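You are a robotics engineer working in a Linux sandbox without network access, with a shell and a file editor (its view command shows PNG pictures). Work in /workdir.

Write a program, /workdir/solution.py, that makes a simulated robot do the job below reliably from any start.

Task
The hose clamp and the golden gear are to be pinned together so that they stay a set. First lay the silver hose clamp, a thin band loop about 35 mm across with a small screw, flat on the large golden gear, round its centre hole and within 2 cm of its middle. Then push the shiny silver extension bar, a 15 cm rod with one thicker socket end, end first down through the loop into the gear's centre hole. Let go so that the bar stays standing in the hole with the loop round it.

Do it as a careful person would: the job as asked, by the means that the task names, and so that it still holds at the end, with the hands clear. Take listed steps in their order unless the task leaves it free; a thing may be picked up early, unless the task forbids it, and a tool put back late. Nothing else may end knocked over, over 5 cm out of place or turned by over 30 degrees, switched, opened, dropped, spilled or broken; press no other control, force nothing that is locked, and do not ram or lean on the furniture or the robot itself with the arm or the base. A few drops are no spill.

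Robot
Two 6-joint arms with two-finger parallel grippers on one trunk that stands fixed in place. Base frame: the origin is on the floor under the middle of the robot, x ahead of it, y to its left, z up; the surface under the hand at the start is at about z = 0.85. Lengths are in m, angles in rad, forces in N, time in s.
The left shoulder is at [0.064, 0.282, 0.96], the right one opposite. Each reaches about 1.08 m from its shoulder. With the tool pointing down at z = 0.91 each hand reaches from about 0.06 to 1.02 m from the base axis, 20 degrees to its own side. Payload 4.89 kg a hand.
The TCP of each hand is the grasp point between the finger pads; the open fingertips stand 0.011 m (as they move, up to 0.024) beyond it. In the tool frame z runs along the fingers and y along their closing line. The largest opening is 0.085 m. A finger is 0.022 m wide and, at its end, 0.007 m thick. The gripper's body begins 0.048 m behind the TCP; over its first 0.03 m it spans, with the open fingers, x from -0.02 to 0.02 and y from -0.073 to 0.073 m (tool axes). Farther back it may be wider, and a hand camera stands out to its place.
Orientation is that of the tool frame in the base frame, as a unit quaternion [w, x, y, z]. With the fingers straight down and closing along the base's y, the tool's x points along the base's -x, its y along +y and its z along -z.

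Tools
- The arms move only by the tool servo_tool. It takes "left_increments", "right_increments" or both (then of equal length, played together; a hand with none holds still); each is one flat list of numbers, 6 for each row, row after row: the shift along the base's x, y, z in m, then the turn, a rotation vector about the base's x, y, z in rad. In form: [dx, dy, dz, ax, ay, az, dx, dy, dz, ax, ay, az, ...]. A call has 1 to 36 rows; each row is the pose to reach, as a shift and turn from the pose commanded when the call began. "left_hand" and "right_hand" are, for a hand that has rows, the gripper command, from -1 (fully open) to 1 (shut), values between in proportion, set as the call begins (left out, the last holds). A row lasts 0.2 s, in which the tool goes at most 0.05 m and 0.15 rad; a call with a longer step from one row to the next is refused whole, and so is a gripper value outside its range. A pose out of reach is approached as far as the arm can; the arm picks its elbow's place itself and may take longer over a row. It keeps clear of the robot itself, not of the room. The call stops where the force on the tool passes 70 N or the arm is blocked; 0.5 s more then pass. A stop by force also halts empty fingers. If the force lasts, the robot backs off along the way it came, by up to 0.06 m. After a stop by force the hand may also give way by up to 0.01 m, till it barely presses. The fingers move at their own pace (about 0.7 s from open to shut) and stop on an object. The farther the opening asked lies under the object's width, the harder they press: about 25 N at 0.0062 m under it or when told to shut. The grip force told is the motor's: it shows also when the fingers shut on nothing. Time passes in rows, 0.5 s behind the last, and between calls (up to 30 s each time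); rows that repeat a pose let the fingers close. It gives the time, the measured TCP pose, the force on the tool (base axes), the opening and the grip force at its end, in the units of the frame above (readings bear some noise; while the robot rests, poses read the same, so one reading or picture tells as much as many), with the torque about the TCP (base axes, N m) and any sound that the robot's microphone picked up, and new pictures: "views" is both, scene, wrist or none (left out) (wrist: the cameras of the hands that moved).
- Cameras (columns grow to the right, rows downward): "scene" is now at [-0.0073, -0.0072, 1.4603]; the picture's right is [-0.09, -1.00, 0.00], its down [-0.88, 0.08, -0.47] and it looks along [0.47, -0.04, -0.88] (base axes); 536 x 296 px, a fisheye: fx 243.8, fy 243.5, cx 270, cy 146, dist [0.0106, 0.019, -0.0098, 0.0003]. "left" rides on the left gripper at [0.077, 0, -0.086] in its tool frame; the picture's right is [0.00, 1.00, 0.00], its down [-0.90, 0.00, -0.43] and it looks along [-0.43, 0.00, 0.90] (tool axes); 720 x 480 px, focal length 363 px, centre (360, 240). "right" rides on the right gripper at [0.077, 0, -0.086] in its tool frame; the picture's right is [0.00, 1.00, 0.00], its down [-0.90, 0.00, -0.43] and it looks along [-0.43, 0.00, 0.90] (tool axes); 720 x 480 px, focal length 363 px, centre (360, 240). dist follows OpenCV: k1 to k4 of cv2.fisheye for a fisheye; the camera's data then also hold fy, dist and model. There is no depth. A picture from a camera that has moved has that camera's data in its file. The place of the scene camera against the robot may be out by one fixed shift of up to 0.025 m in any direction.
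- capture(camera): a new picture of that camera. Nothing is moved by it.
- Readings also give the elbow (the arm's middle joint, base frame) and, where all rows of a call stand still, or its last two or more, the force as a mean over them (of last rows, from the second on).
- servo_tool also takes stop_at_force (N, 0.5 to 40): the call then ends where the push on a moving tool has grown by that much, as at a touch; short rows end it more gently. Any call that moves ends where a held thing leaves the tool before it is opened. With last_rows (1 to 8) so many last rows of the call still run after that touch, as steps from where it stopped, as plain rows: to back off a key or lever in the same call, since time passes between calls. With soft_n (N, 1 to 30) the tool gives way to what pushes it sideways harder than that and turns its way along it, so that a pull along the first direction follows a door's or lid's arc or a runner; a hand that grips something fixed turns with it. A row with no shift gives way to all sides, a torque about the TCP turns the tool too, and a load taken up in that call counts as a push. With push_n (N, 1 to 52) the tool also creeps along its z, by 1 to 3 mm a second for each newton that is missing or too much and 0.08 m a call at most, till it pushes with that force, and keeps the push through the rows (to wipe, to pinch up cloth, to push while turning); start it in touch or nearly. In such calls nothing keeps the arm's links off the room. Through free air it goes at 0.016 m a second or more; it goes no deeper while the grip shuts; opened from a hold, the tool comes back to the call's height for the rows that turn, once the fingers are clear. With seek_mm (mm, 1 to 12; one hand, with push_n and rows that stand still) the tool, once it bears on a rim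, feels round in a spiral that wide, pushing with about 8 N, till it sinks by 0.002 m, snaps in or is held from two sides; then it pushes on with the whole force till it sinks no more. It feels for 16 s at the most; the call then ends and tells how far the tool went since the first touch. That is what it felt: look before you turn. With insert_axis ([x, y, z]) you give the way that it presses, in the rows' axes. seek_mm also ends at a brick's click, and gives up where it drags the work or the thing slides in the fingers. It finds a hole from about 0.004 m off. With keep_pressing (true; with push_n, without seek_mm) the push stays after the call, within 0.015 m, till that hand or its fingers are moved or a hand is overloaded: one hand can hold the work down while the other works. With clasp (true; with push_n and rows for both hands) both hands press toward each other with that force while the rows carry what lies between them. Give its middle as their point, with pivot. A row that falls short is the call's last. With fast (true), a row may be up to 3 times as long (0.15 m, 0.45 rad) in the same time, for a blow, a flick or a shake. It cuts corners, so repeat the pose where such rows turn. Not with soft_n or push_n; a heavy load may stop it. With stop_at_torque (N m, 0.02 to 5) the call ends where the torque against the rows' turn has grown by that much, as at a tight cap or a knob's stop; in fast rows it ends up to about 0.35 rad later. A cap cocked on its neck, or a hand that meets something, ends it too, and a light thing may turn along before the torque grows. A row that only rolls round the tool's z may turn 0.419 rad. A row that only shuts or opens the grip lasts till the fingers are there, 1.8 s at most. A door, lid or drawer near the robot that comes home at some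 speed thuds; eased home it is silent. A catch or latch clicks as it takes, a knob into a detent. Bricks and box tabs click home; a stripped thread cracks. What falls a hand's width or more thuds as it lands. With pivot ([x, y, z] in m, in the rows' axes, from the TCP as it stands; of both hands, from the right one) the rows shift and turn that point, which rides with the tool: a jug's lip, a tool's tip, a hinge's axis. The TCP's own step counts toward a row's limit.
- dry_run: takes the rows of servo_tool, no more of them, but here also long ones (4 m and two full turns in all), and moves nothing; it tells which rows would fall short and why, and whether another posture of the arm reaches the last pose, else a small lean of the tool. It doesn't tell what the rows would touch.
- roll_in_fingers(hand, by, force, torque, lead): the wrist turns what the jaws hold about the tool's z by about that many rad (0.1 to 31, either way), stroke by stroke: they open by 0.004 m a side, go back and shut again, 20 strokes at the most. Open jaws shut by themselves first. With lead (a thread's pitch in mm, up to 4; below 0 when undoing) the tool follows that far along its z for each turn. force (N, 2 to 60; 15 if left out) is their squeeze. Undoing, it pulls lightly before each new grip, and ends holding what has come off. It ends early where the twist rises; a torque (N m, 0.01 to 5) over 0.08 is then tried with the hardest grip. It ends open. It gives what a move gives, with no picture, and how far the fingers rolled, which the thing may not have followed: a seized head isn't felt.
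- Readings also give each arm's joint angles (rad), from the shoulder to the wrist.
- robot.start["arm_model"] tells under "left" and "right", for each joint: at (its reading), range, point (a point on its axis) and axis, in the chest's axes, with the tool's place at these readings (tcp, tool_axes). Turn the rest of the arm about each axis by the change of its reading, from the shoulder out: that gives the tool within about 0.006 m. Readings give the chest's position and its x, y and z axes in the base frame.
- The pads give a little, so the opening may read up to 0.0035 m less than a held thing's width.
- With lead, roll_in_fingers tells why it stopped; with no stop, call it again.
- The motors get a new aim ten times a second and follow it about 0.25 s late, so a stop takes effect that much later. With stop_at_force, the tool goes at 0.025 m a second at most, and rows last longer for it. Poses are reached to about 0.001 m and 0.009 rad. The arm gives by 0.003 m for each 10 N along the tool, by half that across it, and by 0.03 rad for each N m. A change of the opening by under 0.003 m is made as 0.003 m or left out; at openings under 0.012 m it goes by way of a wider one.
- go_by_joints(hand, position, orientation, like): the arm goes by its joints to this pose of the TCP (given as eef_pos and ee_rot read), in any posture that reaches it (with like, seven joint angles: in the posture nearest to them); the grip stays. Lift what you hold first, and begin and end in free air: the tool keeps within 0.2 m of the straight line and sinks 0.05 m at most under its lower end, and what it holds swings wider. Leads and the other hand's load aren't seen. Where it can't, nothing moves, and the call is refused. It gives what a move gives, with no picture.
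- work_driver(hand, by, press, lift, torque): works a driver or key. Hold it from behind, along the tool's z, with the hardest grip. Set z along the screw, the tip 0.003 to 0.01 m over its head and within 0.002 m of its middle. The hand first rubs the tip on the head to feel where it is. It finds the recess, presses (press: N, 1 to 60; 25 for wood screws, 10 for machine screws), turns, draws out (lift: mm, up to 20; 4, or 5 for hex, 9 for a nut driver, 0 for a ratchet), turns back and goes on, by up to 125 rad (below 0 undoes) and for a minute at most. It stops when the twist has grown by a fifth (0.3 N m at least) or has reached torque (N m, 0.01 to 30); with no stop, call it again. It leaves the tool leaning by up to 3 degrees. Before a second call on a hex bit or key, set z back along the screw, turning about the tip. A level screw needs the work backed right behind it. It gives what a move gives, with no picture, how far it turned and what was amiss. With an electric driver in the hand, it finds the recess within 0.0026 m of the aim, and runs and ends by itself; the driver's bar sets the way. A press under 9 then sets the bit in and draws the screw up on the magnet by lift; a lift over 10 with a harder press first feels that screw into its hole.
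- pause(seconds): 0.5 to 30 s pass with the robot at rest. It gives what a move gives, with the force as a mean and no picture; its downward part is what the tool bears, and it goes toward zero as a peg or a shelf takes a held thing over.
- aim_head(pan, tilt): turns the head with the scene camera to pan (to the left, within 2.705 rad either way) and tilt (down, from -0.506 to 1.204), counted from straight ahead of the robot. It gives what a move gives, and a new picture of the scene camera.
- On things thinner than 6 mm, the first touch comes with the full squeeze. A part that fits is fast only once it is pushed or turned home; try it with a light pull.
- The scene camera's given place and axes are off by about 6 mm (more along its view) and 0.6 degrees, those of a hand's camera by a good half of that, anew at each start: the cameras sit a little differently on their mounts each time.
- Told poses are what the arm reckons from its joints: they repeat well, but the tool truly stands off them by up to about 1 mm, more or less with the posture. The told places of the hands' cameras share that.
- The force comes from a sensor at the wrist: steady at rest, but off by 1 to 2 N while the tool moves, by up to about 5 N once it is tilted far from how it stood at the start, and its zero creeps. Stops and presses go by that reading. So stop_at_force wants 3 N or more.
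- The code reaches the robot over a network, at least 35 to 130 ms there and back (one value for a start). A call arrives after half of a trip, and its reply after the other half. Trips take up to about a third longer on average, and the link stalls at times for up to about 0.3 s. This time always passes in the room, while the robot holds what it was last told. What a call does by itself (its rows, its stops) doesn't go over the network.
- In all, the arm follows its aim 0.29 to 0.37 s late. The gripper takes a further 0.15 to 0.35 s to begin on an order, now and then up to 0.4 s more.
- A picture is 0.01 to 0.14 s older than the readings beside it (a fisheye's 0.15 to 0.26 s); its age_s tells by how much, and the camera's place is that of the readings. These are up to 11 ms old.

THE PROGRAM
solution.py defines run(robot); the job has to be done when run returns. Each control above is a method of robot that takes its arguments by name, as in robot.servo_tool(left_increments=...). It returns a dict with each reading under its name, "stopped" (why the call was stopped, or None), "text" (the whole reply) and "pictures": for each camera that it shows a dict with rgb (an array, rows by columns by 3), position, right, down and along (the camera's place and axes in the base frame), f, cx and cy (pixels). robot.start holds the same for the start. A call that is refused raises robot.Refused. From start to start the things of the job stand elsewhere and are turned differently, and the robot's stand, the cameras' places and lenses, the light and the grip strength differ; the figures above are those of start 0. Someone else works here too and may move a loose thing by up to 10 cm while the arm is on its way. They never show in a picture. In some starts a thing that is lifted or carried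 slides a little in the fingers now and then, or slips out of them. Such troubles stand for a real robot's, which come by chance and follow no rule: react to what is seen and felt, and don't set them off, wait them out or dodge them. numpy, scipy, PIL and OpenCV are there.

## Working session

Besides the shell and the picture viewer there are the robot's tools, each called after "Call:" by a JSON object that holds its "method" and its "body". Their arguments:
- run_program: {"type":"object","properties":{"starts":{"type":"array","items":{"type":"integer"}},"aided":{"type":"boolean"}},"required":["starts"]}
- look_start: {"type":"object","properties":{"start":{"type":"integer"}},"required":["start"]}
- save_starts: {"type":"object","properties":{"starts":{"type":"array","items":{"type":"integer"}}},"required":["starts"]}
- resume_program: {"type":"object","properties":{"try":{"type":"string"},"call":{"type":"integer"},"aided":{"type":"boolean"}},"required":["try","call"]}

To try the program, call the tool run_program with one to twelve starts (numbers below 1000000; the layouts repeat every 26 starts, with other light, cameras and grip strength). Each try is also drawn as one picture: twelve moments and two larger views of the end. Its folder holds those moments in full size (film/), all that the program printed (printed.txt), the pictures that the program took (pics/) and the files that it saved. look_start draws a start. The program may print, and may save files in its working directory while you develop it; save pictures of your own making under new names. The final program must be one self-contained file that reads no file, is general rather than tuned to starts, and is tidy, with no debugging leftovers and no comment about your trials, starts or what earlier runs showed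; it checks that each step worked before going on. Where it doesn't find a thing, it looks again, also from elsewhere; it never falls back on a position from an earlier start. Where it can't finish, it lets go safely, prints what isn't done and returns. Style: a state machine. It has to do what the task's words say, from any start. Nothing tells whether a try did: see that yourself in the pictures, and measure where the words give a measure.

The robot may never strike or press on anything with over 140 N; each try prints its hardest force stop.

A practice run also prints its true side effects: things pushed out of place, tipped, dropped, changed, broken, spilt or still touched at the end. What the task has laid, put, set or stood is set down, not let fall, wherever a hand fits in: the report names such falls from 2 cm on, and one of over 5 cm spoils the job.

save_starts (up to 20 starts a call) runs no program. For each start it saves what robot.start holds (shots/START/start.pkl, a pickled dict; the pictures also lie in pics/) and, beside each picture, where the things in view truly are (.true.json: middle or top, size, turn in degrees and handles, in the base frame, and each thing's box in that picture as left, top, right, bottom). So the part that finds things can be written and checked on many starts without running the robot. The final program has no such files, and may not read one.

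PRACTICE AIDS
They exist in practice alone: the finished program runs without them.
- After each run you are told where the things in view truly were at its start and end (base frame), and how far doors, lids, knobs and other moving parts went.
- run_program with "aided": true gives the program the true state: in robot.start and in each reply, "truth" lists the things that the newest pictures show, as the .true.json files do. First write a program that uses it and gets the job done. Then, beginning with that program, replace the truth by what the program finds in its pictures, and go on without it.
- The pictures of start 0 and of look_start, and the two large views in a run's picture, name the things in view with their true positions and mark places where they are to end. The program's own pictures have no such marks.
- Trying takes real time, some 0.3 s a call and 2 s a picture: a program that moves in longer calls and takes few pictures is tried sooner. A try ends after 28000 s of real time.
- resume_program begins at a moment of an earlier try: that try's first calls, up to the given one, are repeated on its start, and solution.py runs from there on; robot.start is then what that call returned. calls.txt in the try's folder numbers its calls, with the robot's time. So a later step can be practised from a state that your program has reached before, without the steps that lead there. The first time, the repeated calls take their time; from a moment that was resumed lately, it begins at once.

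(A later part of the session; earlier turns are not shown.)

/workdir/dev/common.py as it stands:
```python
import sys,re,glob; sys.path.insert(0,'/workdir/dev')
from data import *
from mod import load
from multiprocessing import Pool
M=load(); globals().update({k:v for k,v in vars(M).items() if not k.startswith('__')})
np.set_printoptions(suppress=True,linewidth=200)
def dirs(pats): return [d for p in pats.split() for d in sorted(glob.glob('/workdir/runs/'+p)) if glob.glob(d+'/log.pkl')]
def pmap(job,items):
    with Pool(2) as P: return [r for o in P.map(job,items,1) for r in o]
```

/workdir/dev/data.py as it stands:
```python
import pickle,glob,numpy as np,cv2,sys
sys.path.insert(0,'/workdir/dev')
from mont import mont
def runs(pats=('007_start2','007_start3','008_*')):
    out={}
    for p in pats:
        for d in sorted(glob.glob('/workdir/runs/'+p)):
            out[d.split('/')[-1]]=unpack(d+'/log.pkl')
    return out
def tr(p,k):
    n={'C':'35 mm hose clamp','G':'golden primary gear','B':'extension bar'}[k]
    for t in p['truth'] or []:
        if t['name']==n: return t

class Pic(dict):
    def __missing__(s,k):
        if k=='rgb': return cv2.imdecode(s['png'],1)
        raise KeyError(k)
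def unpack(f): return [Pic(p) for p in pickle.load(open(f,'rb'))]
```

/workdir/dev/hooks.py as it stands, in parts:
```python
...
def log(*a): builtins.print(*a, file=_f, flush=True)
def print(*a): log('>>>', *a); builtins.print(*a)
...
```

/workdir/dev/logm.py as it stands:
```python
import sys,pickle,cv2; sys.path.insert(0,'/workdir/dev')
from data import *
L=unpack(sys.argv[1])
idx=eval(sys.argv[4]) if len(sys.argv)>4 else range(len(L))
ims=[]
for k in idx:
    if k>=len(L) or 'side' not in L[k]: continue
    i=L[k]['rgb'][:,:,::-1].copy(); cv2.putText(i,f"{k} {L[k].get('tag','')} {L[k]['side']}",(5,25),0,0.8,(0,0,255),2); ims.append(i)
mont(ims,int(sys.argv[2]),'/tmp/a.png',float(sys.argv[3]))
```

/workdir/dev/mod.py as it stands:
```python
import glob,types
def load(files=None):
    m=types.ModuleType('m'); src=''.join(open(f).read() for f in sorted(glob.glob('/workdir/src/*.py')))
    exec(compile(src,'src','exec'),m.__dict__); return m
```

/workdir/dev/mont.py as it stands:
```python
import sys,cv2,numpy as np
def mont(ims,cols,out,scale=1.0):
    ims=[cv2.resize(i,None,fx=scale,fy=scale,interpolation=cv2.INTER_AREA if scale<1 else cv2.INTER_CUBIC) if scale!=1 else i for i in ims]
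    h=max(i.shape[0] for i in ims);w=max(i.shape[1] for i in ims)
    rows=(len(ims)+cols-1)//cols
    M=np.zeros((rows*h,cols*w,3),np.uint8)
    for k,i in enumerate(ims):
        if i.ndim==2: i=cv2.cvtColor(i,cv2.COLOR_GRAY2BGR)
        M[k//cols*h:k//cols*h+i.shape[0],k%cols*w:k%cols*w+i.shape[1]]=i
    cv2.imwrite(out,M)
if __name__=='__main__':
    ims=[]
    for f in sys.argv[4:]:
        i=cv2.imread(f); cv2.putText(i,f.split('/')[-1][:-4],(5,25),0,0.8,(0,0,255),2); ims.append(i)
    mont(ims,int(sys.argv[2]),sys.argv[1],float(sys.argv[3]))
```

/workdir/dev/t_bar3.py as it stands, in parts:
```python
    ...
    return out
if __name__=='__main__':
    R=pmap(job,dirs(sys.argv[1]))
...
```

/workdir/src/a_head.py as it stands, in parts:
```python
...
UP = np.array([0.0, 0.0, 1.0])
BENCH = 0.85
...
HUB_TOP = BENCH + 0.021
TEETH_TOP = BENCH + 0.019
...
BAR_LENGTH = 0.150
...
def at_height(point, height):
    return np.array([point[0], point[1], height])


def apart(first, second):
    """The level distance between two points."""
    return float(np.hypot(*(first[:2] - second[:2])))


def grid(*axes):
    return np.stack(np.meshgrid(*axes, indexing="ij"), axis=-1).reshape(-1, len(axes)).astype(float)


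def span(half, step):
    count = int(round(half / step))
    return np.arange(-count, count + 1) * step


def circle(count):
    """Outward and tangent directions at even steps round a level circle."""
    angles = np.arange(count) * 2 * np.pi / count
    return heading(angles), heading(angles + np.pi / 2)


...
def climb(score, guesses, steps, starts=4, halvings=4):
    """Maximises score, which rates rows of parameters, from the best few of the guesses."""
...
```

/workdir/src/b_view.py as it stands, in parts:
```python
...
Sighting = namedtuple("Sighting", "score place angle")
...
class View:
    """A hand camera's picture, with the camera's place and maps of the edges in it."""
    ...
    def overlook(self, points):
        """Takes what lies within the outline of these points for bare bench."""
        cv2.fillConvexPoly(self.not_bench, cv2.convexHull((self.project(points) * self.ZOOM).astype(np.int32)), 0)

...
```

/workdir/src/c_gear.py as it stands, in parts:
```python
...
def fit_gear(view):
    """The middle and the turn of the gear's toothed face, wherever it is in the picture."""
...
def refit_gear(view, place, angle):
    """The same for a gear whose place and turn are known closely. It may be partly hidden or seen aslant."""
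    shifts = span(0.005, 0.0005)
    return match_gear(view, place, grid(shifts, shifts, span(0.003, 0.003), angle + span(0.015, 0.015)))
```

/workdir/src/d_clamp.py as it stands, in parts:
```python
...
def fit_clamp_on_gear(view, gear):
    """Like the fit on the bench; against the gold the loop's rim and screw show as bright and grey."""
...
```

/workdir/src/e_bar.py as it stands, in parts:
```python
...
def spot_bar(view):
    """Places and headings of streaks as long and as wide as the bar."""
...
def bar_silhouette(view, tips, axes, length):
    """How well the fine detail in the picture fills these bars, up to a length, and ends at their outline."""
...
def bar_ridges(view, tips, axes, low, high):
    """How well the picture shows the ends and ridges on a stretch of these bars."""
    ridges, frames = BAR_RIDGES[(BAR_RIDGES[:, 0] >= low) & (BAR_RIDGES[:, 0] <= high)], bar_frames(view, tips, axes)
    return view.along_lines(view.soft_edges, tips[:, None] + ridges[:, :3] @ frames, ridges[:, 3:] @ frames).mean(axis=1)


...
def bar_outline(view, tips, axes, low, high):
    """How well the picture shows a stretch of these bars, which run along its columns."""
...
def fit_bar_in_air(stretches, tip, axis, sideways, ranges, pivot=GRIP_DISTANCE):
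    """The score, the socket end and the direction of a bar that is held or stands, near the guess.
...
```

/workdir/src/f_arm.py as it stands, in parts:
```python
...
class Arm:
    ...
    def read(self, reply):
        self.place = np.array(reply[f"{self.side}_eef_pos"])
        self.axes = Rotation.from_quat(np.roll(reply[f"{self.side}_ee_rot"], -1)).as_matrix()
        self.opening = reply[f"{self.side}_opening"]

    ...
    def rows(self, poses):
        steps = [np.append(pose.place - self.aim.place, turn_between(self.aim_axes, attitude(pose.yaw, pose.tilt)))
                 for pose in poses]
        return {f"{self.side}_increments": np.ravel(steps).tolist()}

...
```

```bash
cd /workdir && for s in 8 12; do echo "#### $s"; grep -E -A0 'open 0.0(1|0| )|fit_bar_in_air|>>>|^   pic.*' runs/012_start$s/trace.txt | awk '/open 0.01/{f=1} f' | sed "s/\[('clamp.*('bar'/bar/" | grep -v "pic.*0.85[0-9]\]" | cut -c1-150 | head -64; done
```

```text
#### 8
   r 5 [ 0.6443 -0.2883  0.8768] 0.25 -0.61 err [0.1 0.5 0.3] open 0.0111 F [-0.1, -0.9, 1.3]   
   r 3 [ 0.6443 -0.2883  0.9168] 0.25 -0.61 err [-0.1  0.6  0.1] open 0.0111 F [0.2, -1.3, -0.3]   
   pic 22 right bar, [0.649, -0.286, 0.899], 14.0, 0)]
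      fit_bar_in_air [0.453 [ 0.5766 -0.3045  0.8986] [ 0.9701  0.2417 -0.0231]]
   r 17 [ 0.6254 -0.3     0.96  ] 0.68 0.99 err [  4.9   3.5 -11. ] open 0.0 F [-0.9, 1.3, -1.3]  NOT stopped in row 12 (right hand): the held thing l
>>> bring_bar: the load slipped out of the fingers
--
   r 2 [ 0.6302 -0.2971  0.96  ] 0.57 0.59 err [0.  0.6 0. ] open 0.0 F [-1.5, 1.1, -1.4]  NOT None 
--
--
--
--
--
   r 5 [ 0.6846 -0.2578  0.8769] 0.57 -0.61 err [0.2 0.2 0. ] open 0.0107 F [0.7, -1.4, 0.8]   
   r 3 [ 0.6846 -0.2578  0.9169] 0.57 -0.61 err [-0.3 -0.2  0.1] open 0.0107 F [0.2, -1.1, -0.4]   
   pic 28 right bar, [0.688, -0.253, 0.897], 34.0, 105)]
      fit_bar_in_air [0.423 [ 0.6259 -0.2952  0.899 ] [ 0.8395  0.5429 -0.025 ]]
   r 16 [ 0.6661 -0.2709  0.96  ] 0.68 0.99 err [ 2.4  2.1 -5.5] open 0.0 F [-1.0, 1.3, -1.2]  NOT stopped in row 14 (right hand): the held thing left
>>> bring_bar: the load slipped out of the fingers
--
   r 2 [ 0.6685 -0.2691  0.96  ] 0.67 0.77 err [0.1 0.2 0.1] open 0.0 F [-1.1, 1.3, -1.3]   
--
--
--
--
--
   r 5 [ 0.7531 -0.236   0.8771] 0.18 -0.61 err [-0.   0.4 -0.2] open 0.0111 F [0.0, -1.1, 1.2]   
   r 3 [ 0.7531 -0.236   0.9171] 0.18 -0.61 err [ 0.2  0.2 -0.1] open 0.0 F [-0.5, -1.4, 1.0]  NOT stopped in row 3 (right hand): the held thing left 
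>>> take_bar: the load slipped out of the fingers
--
   r 3 [ 0.7531 -0.236   0.96  ] 0.18 -0.61 err [-0.1  0.3  0.1] open 0.0 F [0.0, -1.5, 0.8]   
--
--
--
--
--
   r 5 [ 0.7539 -0.2302  0.877 ] 0.10 -0.61 err [ 0.  -0.1  0.2] open 0.0111 F [-0.3, -1.1, 1.0]   
   r 3 [ 0.7539 -0.2302  0.917 ] 0.10 -0.61 err [ 0.2 -0.  -0.2] open 0.0111 F [0.3, -1.2, -0.2]   
   pic 38 right bar, [0.76, -0.229, 0.899], 6.0, 11)]
      fit_bar_in_air [0.230 [ 0.6852 -0.2368  0.8985] [ 0.9942  0.1045 -0.025 ]]
>>> take_bar: the bar is not held where it should be
--
   r 2 [ 0.7539 -0.2302  0.9172] 0.10 -0.61 err [ 0.1 -0.   0.4] open 0.0111 F [0.2, -1.3, -0.5]   
   r 2 [ 0.7539 -0.2302  0.917 ] 0.10 -0.61 err [ 0.1 -0.   0.5] open 0.0111 F [0.3, -1.2, -0.3]   
   r 2 [ 0.7539 -0.2302  0.907 ] 0.10 -0.61 err [ 0.2 -0.1  0. ] open 0.0111 F [0.1, -1.2, 0.7]   
   r 18 [ 0.7539 -0.2302  0.873 ] 0.10 -0.61 err [-0.4  0.8  4.2] open 0.0111 F [-0.4, -1.1, 2.3] 3.0 NOT stopped in row 18 (right hand): the force on
--
--
--
--
--
   r 5 [ 0.7536 -0.2293  0.8768] 0.10 -0.61 err [0.  0.5 0. ] open 0.0111 F [0.0, -1.0, 0.8]   
   r 3 [ 0.7536 -0.2293  0.9168] 0.10 -0.61 err [ 0.1  0.2 -0.4] open 0.0 F [-0.5, -0.9, 0.2]  NOT stopped in row 3 (right hand): the held thing left 
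>>> take_bar: the load slipped out of the fingers
--
   r 3 [ 0.7536 -0.2293  0.96  ] 0.10 -0.61 err [0.4 0.5 0.4] open 0.0 F [-0.1, -0.7, 0.4]   
--
--
--
--
--
   r 5 [ 0.7537 -0.2236  0.8768] 0.12 -0.61 err [0.7 0.5 0.2] open 0.0107 F [-0.4, -0.4, 1.1]   
   r 3 [ 0.7537 -0.2236  0.9168] 0.12 -0.61 err [ 0.1  0.5 -0.1] open 0.0107 F [0.2, -0.9, -0.1]   
   pic 48 right bar, [0.759, -0.221, 0.897], 9.0, 104)]
#### 12
   r 5 [ 0.7006 -0.2067  0.8776] 0.64 -0.61 err [-0.2 -1.   0.1] open 0.0111 F [-0.5, -0.2, 0.8]   
   r 3 [ 0.7006 -0.2067  0.9176] 0.64 -0.61 err [-0.4 -1.  -0.2] open 0.0 F [-0.7, 0.2, 0.6]  NOT stopped in row 3 (right hand): the held thing left t
>>> take_bar: the load slipped out of the fingers
--
   r 3 [ 0.7006 -0.2067  0.96  ] 0.64 -0.61 err [-0.5 -1.1  0.2] open 0.0 F [-1.1, -0.2, 0.7]   
--
--
--
--
--
   r 5 [ 0.6987 -0.2046  0.8774] 0.64 -0.61 err [0.1 0.9 0.2] open 0.0111 F [-1.1, -0.2, 1.2]   
   r 3 [ 0.6987 -0.2046  0.9174] 0.64 -0.61 err [-0.1  0.9 -0.1] open 0.0 F [-1.0, -0.1, 0.1]  NOT stopped in row 3 (right hand): the held thing left 
>>> take_bar: the load slipped out of the fingers
--
   r 3 [ 0.6987 -0.2046  0.96  ] 0.64 -0.61 err [-0.4  0.9  0.2] open 0.0 F [-0.5, -0.3, 0.5]   
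--
--
--
--
--
   r 5 [ 0.6948 -0.1991  0.8773] 0.60 -0.61 err [-0.2  0.7  0.2] open 0.0111 F [-0.7, 0.1, 0.5]   
   r 3 [ 0.6948 -0.1991  0.9173] 0.60 -0.61 err [-0.4  1.   0.2] open 0.0111 F [-0.7, 0.0, -0.6]   
   pic 34 right bar, [0.698, -0.193, 0.897], 36.0, 111)]
      fit_bar_in_air [0.289 [ 0.6372 -0.2365  0.8989] [ 0.8252  0.5644 -0.025 ]]
>>> take_bar: the bar is not held where it should be
--
   r 2 [ 0.6948 -0.1991  0.9173] 0.60 -0.61 err [-0.3  1.1  0.1] open 0.0111 F [-0.8, 0.3, -0.6]   
   r 2 [ 0.6948 -0.1991  0.9173] 0.60 -0.61 err [-0.3  1.1  0.1] open 0.0111 F [-0.7, 0.2, -0.5]   
   r 2 [ 0.6948 -0.1991  0.9073] 0.60 -0.61 err [-0.1  0.9  0. ] open 0.0111 F [-0.7, -0.2, -0.1]   
   r 18 [ 0.6948 -0.1991  0.8733] 0.60 -0.61 err [-0.6  0.6  4.3] open 0.0111 F [-0.9, -0.1, 0.9] 3.0 NOT stopped in row 18 (right hand): the force on
--
--
--
--
--
   r 5 [ 0.6941 -0.199   0.8774] 0.60 -0.61 err [0.2 0.9 0.2] open 0.0111 F [-0.8, 0.5, 0.9]   
   r 3 [ 0.6941 -0.199   0.9174] 0.60 -0.61 err [-0.6  0.8  0.3] open 0.0111 F [-0.5, -0.3, -0.5]   
   pic 40 right bar, [0.697, -0.193, 0.897], 36.0, 108)]
      fit_bar_in_air [0.286 [ 0.6362 -0.2376  0.8987] [ 0.8271  0.5617 -0.0212]]
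>>> take_bar: the bar is not held where it should be
--
   r 2 [ 0.6941 -0.199   0.9174] 0.60 -0.61 err [-0.6  0.8  0.2] open 0.0111 F [-0.4, -0.2, -0.7]   
   r 2 [ 0.6941 -0.199   0.9174] 0.60 -0.61 err [-0.6  0.8  0.1] open 0.0111 F [-0.6, 0.0, -0.9]   
   r 2 [ 0.6941 -0.199   0.9074] 0.60 -0.61 err [-0.5  0.8  0. ] open 0.0111 F [-0.9, -0.1, -0.5]   
   r 18 [ 0.6941 -0.199   0.8734] 0.60 -0.61 err [-0.5  0.6  4.2] open 0.0111 F [-0.8, 0.4, 1.1] 3.0 NOT stopped in row 18 (right hand): the force on 
--
--
--
--
--
   r 5 [ 0.6937 -0.1997  0.8776] 0.61 -0.61 err [-0.3  1.2 -0.2] open 0.0111 F [-0.6, 0.1, 0.2]   
   r 3 [ 0.6937 -0.1997  0.9176] 0.61 -0.61 err [-0.3  1.   0.3] open 0.0111 F [-0.8, 0.0, -0.4]   
   pic 46 right bar, [0.697, -0.194, 0.897], 37.0, 99)]
      fit_bar_in_air [0.280 [ 0.6373 -0.2388  0.8994] [ 0.8205  0.5712 -0.025 ]]
>>> take_bar: the bar is not held where it should be
--
   r 2 [ 0.6937 -0.1997  0.9176] 0.61 -0.61 err [-0.2  1.   0.1] open 0.0111 F [-0.9, 0.2, -0.2]   
   r 2 [ 0.6937 -0.1997  0.9176] 0.61 -0.61 err [-0.2  1.   0.1] open 0.0111 F [-1.0, 0.1, -0.2]   
   r 2 [ 0.6937 -0.1997  0.9076] 0.61 -0.61 err [-0.1  1.  -0.2] open 0.0111 F [-0.5, 0.2, -0.3]   
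   r 18 [ 0.6937 -0.1997  0.8736] 0.61 -0.61 err [-0.1  0.5  4. ] open 0.0111 F [-0.4, -0.1, 1.2] 3.0 NOT stopped in row 18 (right hand): the force on
--
--
--
--
```

```bash
cd /workdir && python dev/logm.py runs/012_start8/log.pkl 2 1 "[22,38]"; cp /tmp/a.png /tmp/b.png;  python dev/logm.py runs/012_start12/log.pkl 2 1 "[33,34]"; python - <<'E'
import cv2,numpy as np
a=cv2.imread('/tmp/a.png');b=cv2.imread('/tmp/b.png');cv2.imwrite('/tmp/a.png',np.vstack([b,a]))
E
```

```text
(no output)
```

View /tmp/a.png

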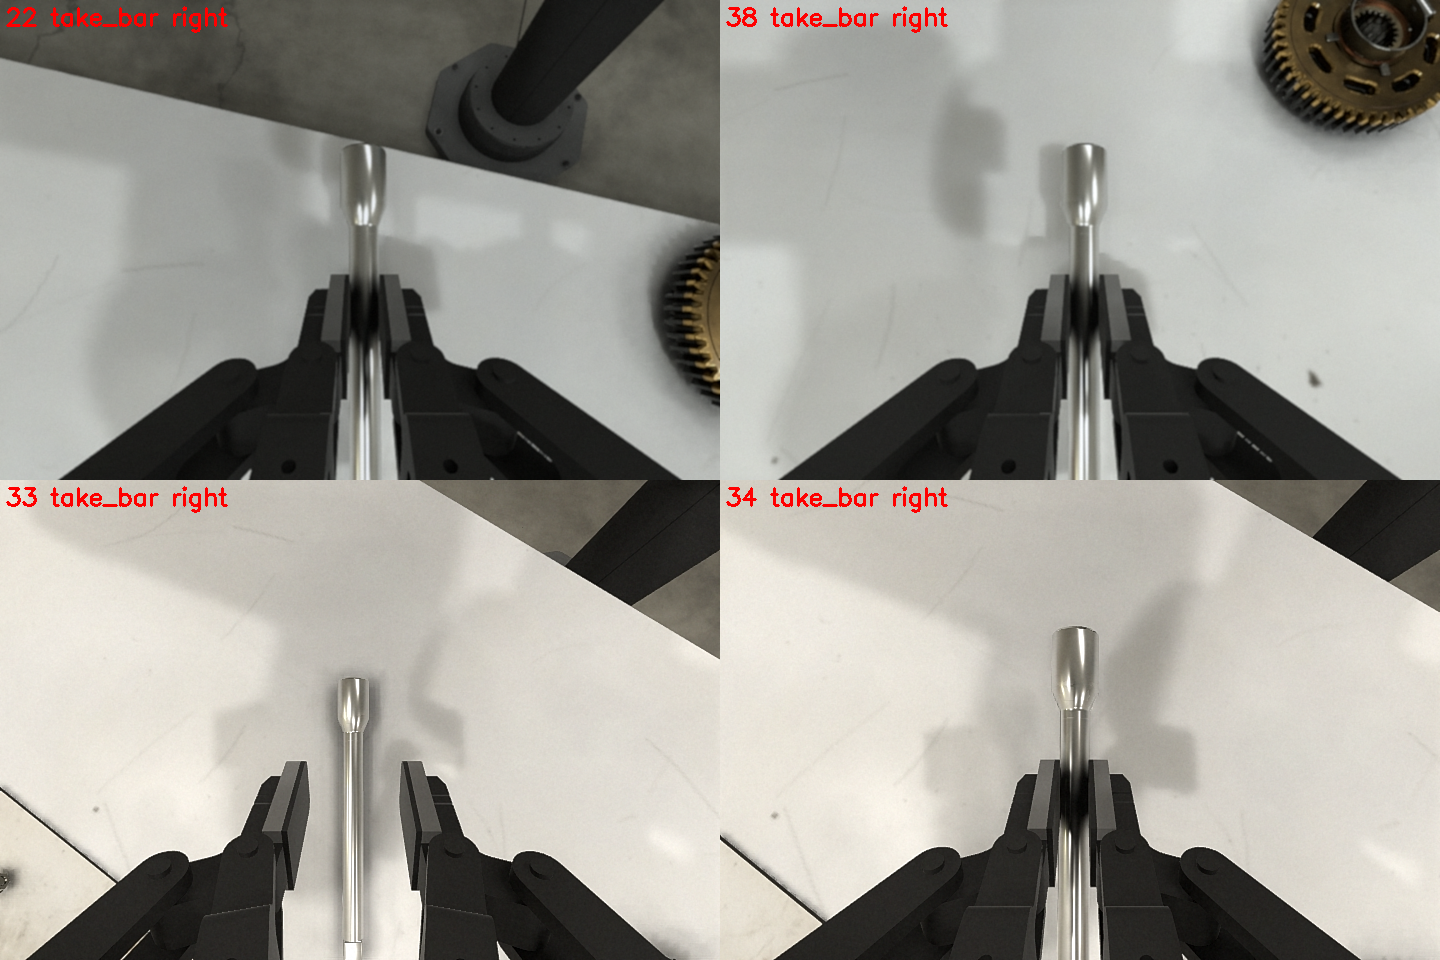

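```bash
cd /workdir && cat > dev/t_hand.py <<'E'
from common import *
def job(d):
    L=unpack(d+'/log.pkl'); out=[]
    for k,p in enumerate(L):
        if p.get('tag')!='airfit' or len(p['views'])!=1: continue
        pic=L[p['views'][0][0]]; v=View(pic); tip,axis,side,_=p['args']
        t=tr(pic,'B'); c=np.array(t['centre']); true=(c-tip)@axis-0.075
        offs=span(0.04,0.0005); rows=grid(offs,span(0.002,0.0005))
        tips=tip+rows[:,:1]*axis+rows[:,1:]*side; axes=np.tile(axis,(len(rows),1))
        o=bar_outline(v,tips,axes,0,0.04); r=bar_ridges(v,tips,axes,0,0.04); s=bar_silhouette(v,tips,axes,0.04)
        res=[]
        for sc in (o,o+0.5*r,o+s,o+0.5*r+s,s+r):
            sc=sc.reshape(len(offs),-1).max(1); b=np.argmax(sc); far=np.abs(offs-true)>0.008
            res.append([sc[b],sc[far].max(),sc[~far].max()-sc[far].max(),(offs[b]-true)*1000])
        out.append((d[-7:],k,np.array(res)))
    return out
if __name__=='__main__':
    R=pmap(job,dirs(sys.argv[1])); A=np.array([r[2] for r in R]); print(len(A))
    for i in range(A.shape[1]): print(i,'min',A[:,i].min(0).round(2),'max',A[:,i].max(0).round(2),'med',np.median(A[:,i],0).round(2))
E
cd dev; time python t_hand.py '010* 011* 012*'; cd ..; for d in runs/012_*; do echo $d $(grep dropped $d/trace.txt) $(grep '  pic' $d/trace.txt | tail -1 | cut -c12-); done
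```

```text
51
0 min [ 0.22  0.12  0.07 -0.87] max [0.82 0.47 0.44 2.02] med [0.47 0.2  0.26 0.  ]
1 min [ 0.29  0.14  0.07 -0.87] max [0.89 0.4  0.63 2.02] med [0.55 0.21 0.35 0.  ]
2 min [ 0.5   0.26  0.13 -4.37] max [1.29 0.92 0.64 3.92] med [ 0.89  0.52  0.4  -2.65]
3 min [ 0.46  0.24  0.14 -4.37] max [1.36 0.8  0.7  1.21] med [ 0.9   0.45  0.46 -0.26]
4 min [  0.29   0.19  -0.02 -30.47] max [0.69 0.33 0.48 1.21] med [ 0.55  0.25  0.3  -0.22]
runs/012_start10 dropped 1 ight [('clamp', [0.592, -0.019, 0.875], 98.0, 0), ('gear', [0.593, -0.023, 0.86], 42.0, 0), ('bar', [0.645, -0.078, 0.859], 67.0, 0)]
runs/012_start12 dropped 0 ight [('clamp', [0.713, -0.006, 0.875], 35.0, 0), ('gear', [0.711, -0.008, 0.86], -131.0, 0), ('bar', [0.711, -0.007, 0.925], 116.0, 92)]
runs/012_start18 dropped 0 eft [('clamp', [0.682, 0.1, 0.875], 125.0, 0), ('gear', [0.684, 0.096, 0.86], -110.0, 0), ('bar', [0.683, 0.094, 0.925], -109.0, 92)]
runs/012_start2 dropped 2 eft [('clamp', [0.646, 0.195, 0.875], -75.0, 0), ('gear', [0.645, 0.19, 0.86], 177.0, 0), ('bar', [0.564, 0.08, 0.855], 166.0, 111)]
runs/012_start22 dropped 2 eft [('clamp', [0.552, 0.058, 0.875], -39.0, 0), ('gear', [0.56, 0.054, 0.86], -13.0, 0), ('bar', [0.667, 0.058, 0.007], -6.0, 90)]
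runs/012_start23 dropped 1 eft [('clamp', [0.547, 0.105, 0.875], -1.0, 0), ('gear', [0.545, 0.106, 0.86], -96.0, 0), ('bar', [0.637, 0.112, 0.856], 106.0, 177)]
runs/012_start3 dropped 2 ight [('clamp', [0.607, -0.153, 0.875], -73.0, 0), ('gear', [0.607, -0.15, 0.86], 139.0, 0), ('bar', [0.666, -0.101, 0.925], -160.0, 92)]
runs/012_start4 dropped 2 eft [('clamp', [0.606, 0.064, 0.875], -7.0, 0), ('gear', [0.603, 0.064, 0.86], 66.0, 0), ('bar', [0.698, 0.016, 0.857], 93.0, 130)]
runs/012_start5 dropped 1 eft [('clamp', [0.545, 0.069, 0.875], 35.0, 0), ('gear', [0.546, 0.066, 0.86], 179.0, 0), ('bar', [0.629, 0.036, 0.859], 90.0, 11)]
runs/012_start6 dropped 1 eft [('clamp', [0.522, 0.156, 0.875], 63.0, 0), ('gear', [0.52, 0.153, 0.86], 35.0, 0), ('bar', [0.581, 0.128, 0.858], 66.0, 79)]
runs/012_start7 dropped 0 ight [('clamp', [0.673, -0.035, 0.875], -157.0, 0), ('gear', [0.677, -0.033, 0.86], 6.0, 0), ('bar', [0.676, -0.034, 0.925], -148.0, 92)]
runs/012_start8 ight [('clamp', [0.595, -0.099, 0.875], 121.0, 0), ('gear', [0.598, -0.103, 0.86], -146.0, 0), ('bar', [0.76, -0.22, 0.897], 9.0, 91)]
real	0m4.307s
user	0m6.513s
sys	0m0.878s
```

```bash
cd /workdir && python - <<'E'
import sys; sys.path.insert(0,'/workdir/dev')
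from data import *
ims=[]
for r in (2,3,4,5,6,10,22,23,7):
    L=[p for p in unpack(f'/workdir/runs/012_start{r}/log.pkl') if p.get('tag')=='survey']
    for p in (L[0],L[2]):
        i=p['rgb'][:,:,::-1].copy(); cv2.putText(i,str(r),(5,35),0,1.2,(0,0,255),2); ims.append(i[:400,100:620])
mont(ims,6,'/tmp/a.png',0.6)
E
```

```text
(no output)
```

View /tmp/a.png

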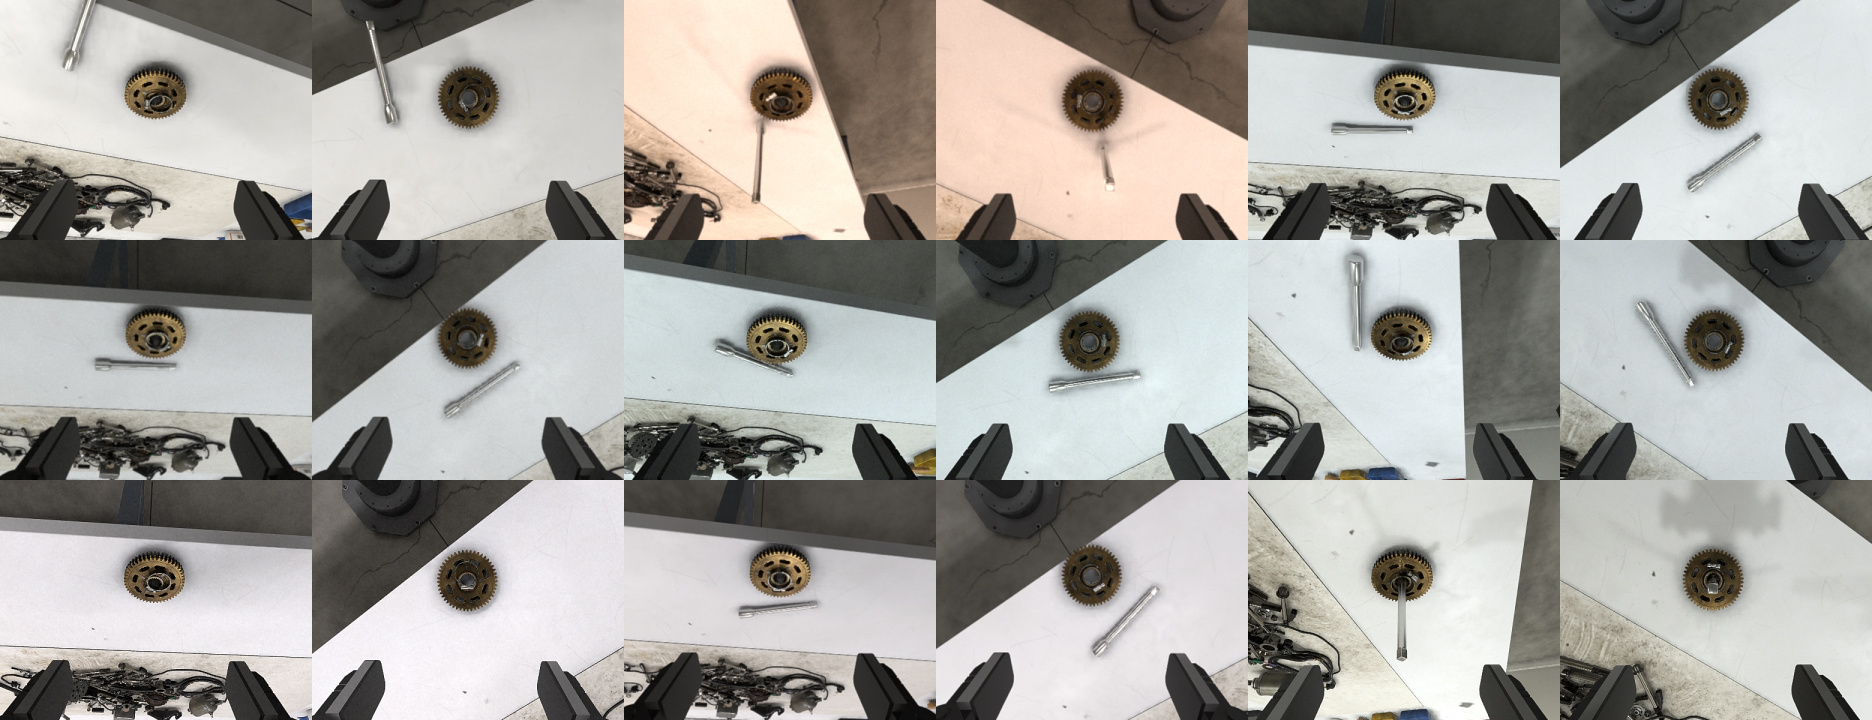

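```bash
cd /workdir && cat > dev/slips.py <<'E'
import glob,re,sys
for d in [d for p in sys.argv[1].split() for d in sorted(glob.glob('/workdir/runs/'+p))]:
    L=open(d+'/trace.txt').read().split('\n'); last=None
    for i,l in enumerate(L):
        if l.startswith('   pic'): last=l
        if l.startswith('>>>') and 'slipped' in l:
            mv=[x for x in L[:i] if re.match(r'   [lr] \d',x)][-1]
            nx=next((x for x in L[i:] if x.startswith('   pic') and "'bar'" in x),'')
            f=lambda s:(re.findall(r"\('bar', (.*?)\)",s) or ['?'])[0]
            print(d[-11:],l[4:14],mv[3:42],re.findall(r'row \d+',mv),'|',f(last),'->',f(nx))
E
python dev/slips.py '011* 012*'
```

```text
/011_start1 take_bar:  r 3 [ 0.5955 -0.4385  0.9174] 2.11 -0.6 ['row 3'] | [0.595, -0.43, 0.859], 119.0, 0 -> [0.586, -0.434, 0.859], 118.0, 11
/011_start1 bring_bar: r 20 [ 0.6097 -0.2931  0.96  ] 0.71 0.9 ['row 16'] | [0.628, -0.488, 0.899], 118.0, 19 -> [0.66, -0.276, 0.858], 51.0, 79
012_start12 take_bar:  r 3 [ 0.7006 -0.2067  0.9176] 0.64 -0.6 ['row 3'] | [0.704, -0.202, 0.857], 39.0, 101 -> [0.703, -0.2, 0.857], 39.0, 101
012_start12 take_bar:  r 3 [ 0.6987 -0.2046  0.9174] 0.64 -0.6 ['row 3'] | [0.703, -0.2, 0.857], 39.0, 101 -> [0.699, -0.195, 0.857], 36.0, 101
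012_start22 bring_bar: r 24 [ 0.6705 -0.1274  0.9494] 0.09 0.5 ['row 23'] | [0.69, -0.148, 0.898], -129.0, 0 -> [0.756, -0.145, 0.857], -8.0, 166
012_start22 take_bar:  r 3 [ 0.7526 -0.1441  0.9171] -0.12 -0. ['row 3'] | [0.756, -0.145, 0.857], -8.0, 166 -> [0.759, -0.137, 0.858], -7.0, 93
012_start22 take_bar:  r 3 [ 0.7579 -0.1344  0.9169] -0.09 -0. ['row 3'] | [0.759, -0.137, 0.858], -7.0, 93 -> [0.764, -0.127, 0.859], -5.0, 76
/012_start3 bring_bar: r 24 [ 0.7405 -0.087   0.9534] 0.98 0.7 ['row 15'] | [0.745, -0.078, 0.899], 180.0, 14 -> [0.726, -0.041, 0.859], 111.0, 0
/012_start3 take_bar:  r 3 [ 0.7277 -0.0468  0.9173] 1.94 -0.6 ['row 3'] | [0.726, -0.041, 0.859], 111.0, 0 -> [0.725, -0.041, 0.859], 111.0, 11
/012_start8 bring_bar: r 17 [ 0.6254 -0.3     0.96  ] 0.68 0.9 ['row 12'] | [0.649, -0.286, 0.899], 14.0, 0 -> [0.689, -0.254, 0.857], 34.0, 101
/012_start8 bring_bar: r 16 [ 0.6661 -0.2709  0.96  ] 0.68 0.9 ['row 14'] | [0.688, -0.253, 0.897], 34.0, 105 -> [0.759, -0.235, 0.859], 11.0, 0
/012_start8 take_bar:  r 3 [ 0.7531 -0.236   0.9171] 0.18 -0.6 ['row 3'] | [0.759, -0.235, 0.859], 11.0, 0 -> [0.76, -0.23, 0.859], 6.0, 11
/012_start8 take_bar:  r 3 [ 0.7536 -0.2293  0.9168] 0.10 -0.6 ['row 3'] | [0.76, -0.229, 0.859], 6.0, 11 -> [0.76, -0.221, 0.857], 9.0, 101
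```

```bash
cd /workdir && cat >> src/e_bar.py <<'E'


def spot_standing_bar(views, around):
    """The place, within a hand's span of this one, where the views agree best on an upright shaft."""
    def rate(rows):
        axes = np.broadcast_to(UP, rows.shape)
        return np.min([bar_outline(view, rows, axes, 0.04, 0.136) for view in views], axis=0)

    cells = grid(around[0] + span(0.17, 0.0015), around[1] + span(0.22, 0.0015), [BENCH])
    return Sighting(*climb(rate, cells, (0.001, 0.001, 0), 6, 2), 0.0)
E
cat > dev/t_surv.py <<'E'
from common import *
import time
def job(d):
    A=unpack(d+'/log.pkl'); L=[p for p in A if p.get('tag')=='survey']
    if not L: return []
    ins=[p for p in A if p.get('tag')=='inspect_gear'][-1]; f=fit_gear(View(ins)); g=at_height(f.place,TEETH_TOP)
    V=[View(p) for p in L]; t=tr(L[2],'B'); c=np.array(t['centre']) if t else np.zeros(3)
    t0=time.time(); s=spot_standing_bar(V[:2],g); dt=time.time()-t0
    o=f"{d[-7:]} z{c[2]:.3f} stand {s.score:.2f} err {apart(s.place,c)*1000:.1f} ({dt:.1f}s) refit {[round(refit_gear(v,g,f.angle).score,2) for v in V[:2]]}"
    o+=' inhole %.2f'%fit_bar_in_air([(v,0.035,BAR_LENGTH) for v in V[:2]],at_height(g,BENCH),UP,np.array([0,1.,0]),(0.001,0.001,0,0.15,0.15),pivot=0)[0]
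    o+=' clamp '+str([(round(x.score,2),round(apart(x.place,g)*1000)) for x in (fit_clamp_on_gear(v,g) for v in V[:2])])
    for v in V[2:]:
        a=spot_bar(v)[0]
        out,_=circle(16); v.overlook(np.concatenate([at_height(g,h)+0.054*out for h in (BENCH,HUB_TOP)]))
        b=spot_bar(v)
        o+=f" | {a.score:.2f}/{apart(a.place,c)*1000:.0f} {b[0].score:.2f}/{apart(b[0].place,c)*1000:.0f} {b[1].score:.2f}"
    return [o]
if __name__=='__main__':
    print('\n'.join(pmap(job,dirs(sys.argv[1]))))
E
cd dev; python t_surv.py '012*'
```

```text
multiprocessing.pool.RemoteTraceback: 
"""
Traceback (most recent call last):
  File "/workdir/dev/t_surv.py", line 8, in job
    t0=time.time(); s=spot_standing_bar(V[:2],g); dt=time.time()-t0
                      ~~~~~~~~~~~~~~~~~^^^^^^^^^
  File "src", line 507, in spot_standing_bar
  File "src", line 87, in climb
  File "src", line 81, in rate_all
  File "src", line 504, in rate
  File "src", line 476, in bar_outline
  File "src", line 438, in bar_ridges
  File "src", line 215, in along_lines
  File "src", line 137, in sample
cv2.error: OpenCV(4.12.0) /io/opencv/modules/imgproc/src/imgwarp.cpp:1703: error: (-215:Assertion failed) !_map1.empty() in function 'remap'

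"""

The above exception was the direct cause of the following exception:

Traceback (most recent call last):
  File "/workdir/dev/t_surv.py", line 19, in <module>
    print('\n'.join(pmap(job,dirs(sys.argv[1]))))
                    ~~~~^^^^^^^^^^^^^^^^^^^^^^^
  File "/workdir/dev/common.py", line 9, in pmap
    with Pool(2) as P: return [r for o in P.map(job,items,1) for r in o]
                                          ~~~~~^^^^^^^^^^^^^
cv2.error: OpenCV(4.12.0) /io/opencv/modules/imgproc/src/imgwarp.cpp:1703: error: (-215:Assertion failed) !_map1.empty() in function 'remap'
```

```bash
cd /workdir && sed -i 's/axes, 0.04, 0.136)/axes, 0.04, BAR_LENGTH)/' src/e_bar.py && cd dev && python t_surv.py '012*'
```

```text
start10 z0.859 stand 0.10 err 253.3 (0.9s) refit [np.float64(0.39), np.float64(0.34)] inhole 0.10 clamp [(0.83, 3), (0.87, 2)] | 0.40/4 0.41/4 0.07 | 0.42/7 0.50/11 0.08
start12 z0.925 stand 0.42 err 9.7 (0.9s) refit [np.float64(0.36), np.float64(0.32)] inhole 0.45 clamp [(0.75, 0), (0.65, 1)] | 0.01/344 0.04/49 0.02 | 0.01/404 0.02/42 0.02
start18 z0.925 stand 0.27 err 14.0 (0.8s) refit [np.float64(0.29), np.float64(0.3)] inhole 0.35 clamp [(0.77, 1), (0.63, 2)] | 0.04/201 0.07/55 0.06 | 0.06/208 0.06/208 0.05
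_start2 z0.855 stand 0.11 err 24.0 (0.8s) refit [np.float64(0.37), np.float64(0.44)] inhole 0.10 clamp [(0.85, 8), (0.72, 9)] | 0.10/62 0.10/62 0.10 | 0.07/5 0.07/5 0.05
start22 z0.007 stand 0.15 err 161.5 (0.8s) refit [np.float64(0.42), np.float64(0.39)] inhole 0.08 clamp [(0.79, 12), (0.85, 13)] | 0.00/606 0.00/79 0.00 | 0.00/511 0.01/74 0.00
start23 z0.856 stand 0.10 err 89.0 (0.7s) refit [np.float64(0.41), np.float64(0.33)] inhole 0.06 clamp [(0.67, 1), (0.73, 1)] | 0.40/4 0.40/4 0.05 | 0.47/6 0.47/6 0.04
_start3 z0.925 stand 0.29 err 0.8 (0.7s) refit [np.float64(0.24), np.float64(0.25)] inhole 0.08 clamp [(0.61, 2), (0.6, 2)] | 0.22/279 0.22/279 0.08 | 0.10/216 0.10/216 0.07
_start4 z0.857 stand 0.09 err 192.3 (0.8s) refit [np.float64(0.45), np.float64(0.33)] inhole 0.07 clamp [(0.66, 0), (0.76, 0)] | 0.42/6 0.42/6 0.01 | 0.52/7 0.52/7 0.06
_start5 z0.859 stand 0.10 err 164.8 (0.8s) refit [np.float64(0.33), np.float64(0.23)] inhole 0.10 clamp [(0.49, 4), (0.74, 5)] | 0.38/5 0.38/5 0.03 | 0.48/3 0.48/3 0.03
_start6 z0.858 stand 0.09 err 176.9 (0.8s) refit [np.float64(0.4), np.float64(0.37)] inhole 0.11 clamp [(0.77, 1), (0.76, 2)] | 0.30/5 0.40/5 0.04 | 0.36/6 0.48/6 0.04
_start7 z0.925 stand 0.31 err 9.7 (0.7s) refit [np.float64(0.38), np.float64(0.38)] inhole 0.48 clamp [(0.78, 1), (0.72, 2)] | 0.01/352 0.03/49 0.02 | 0.00/424 0.02/50 0.02
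```

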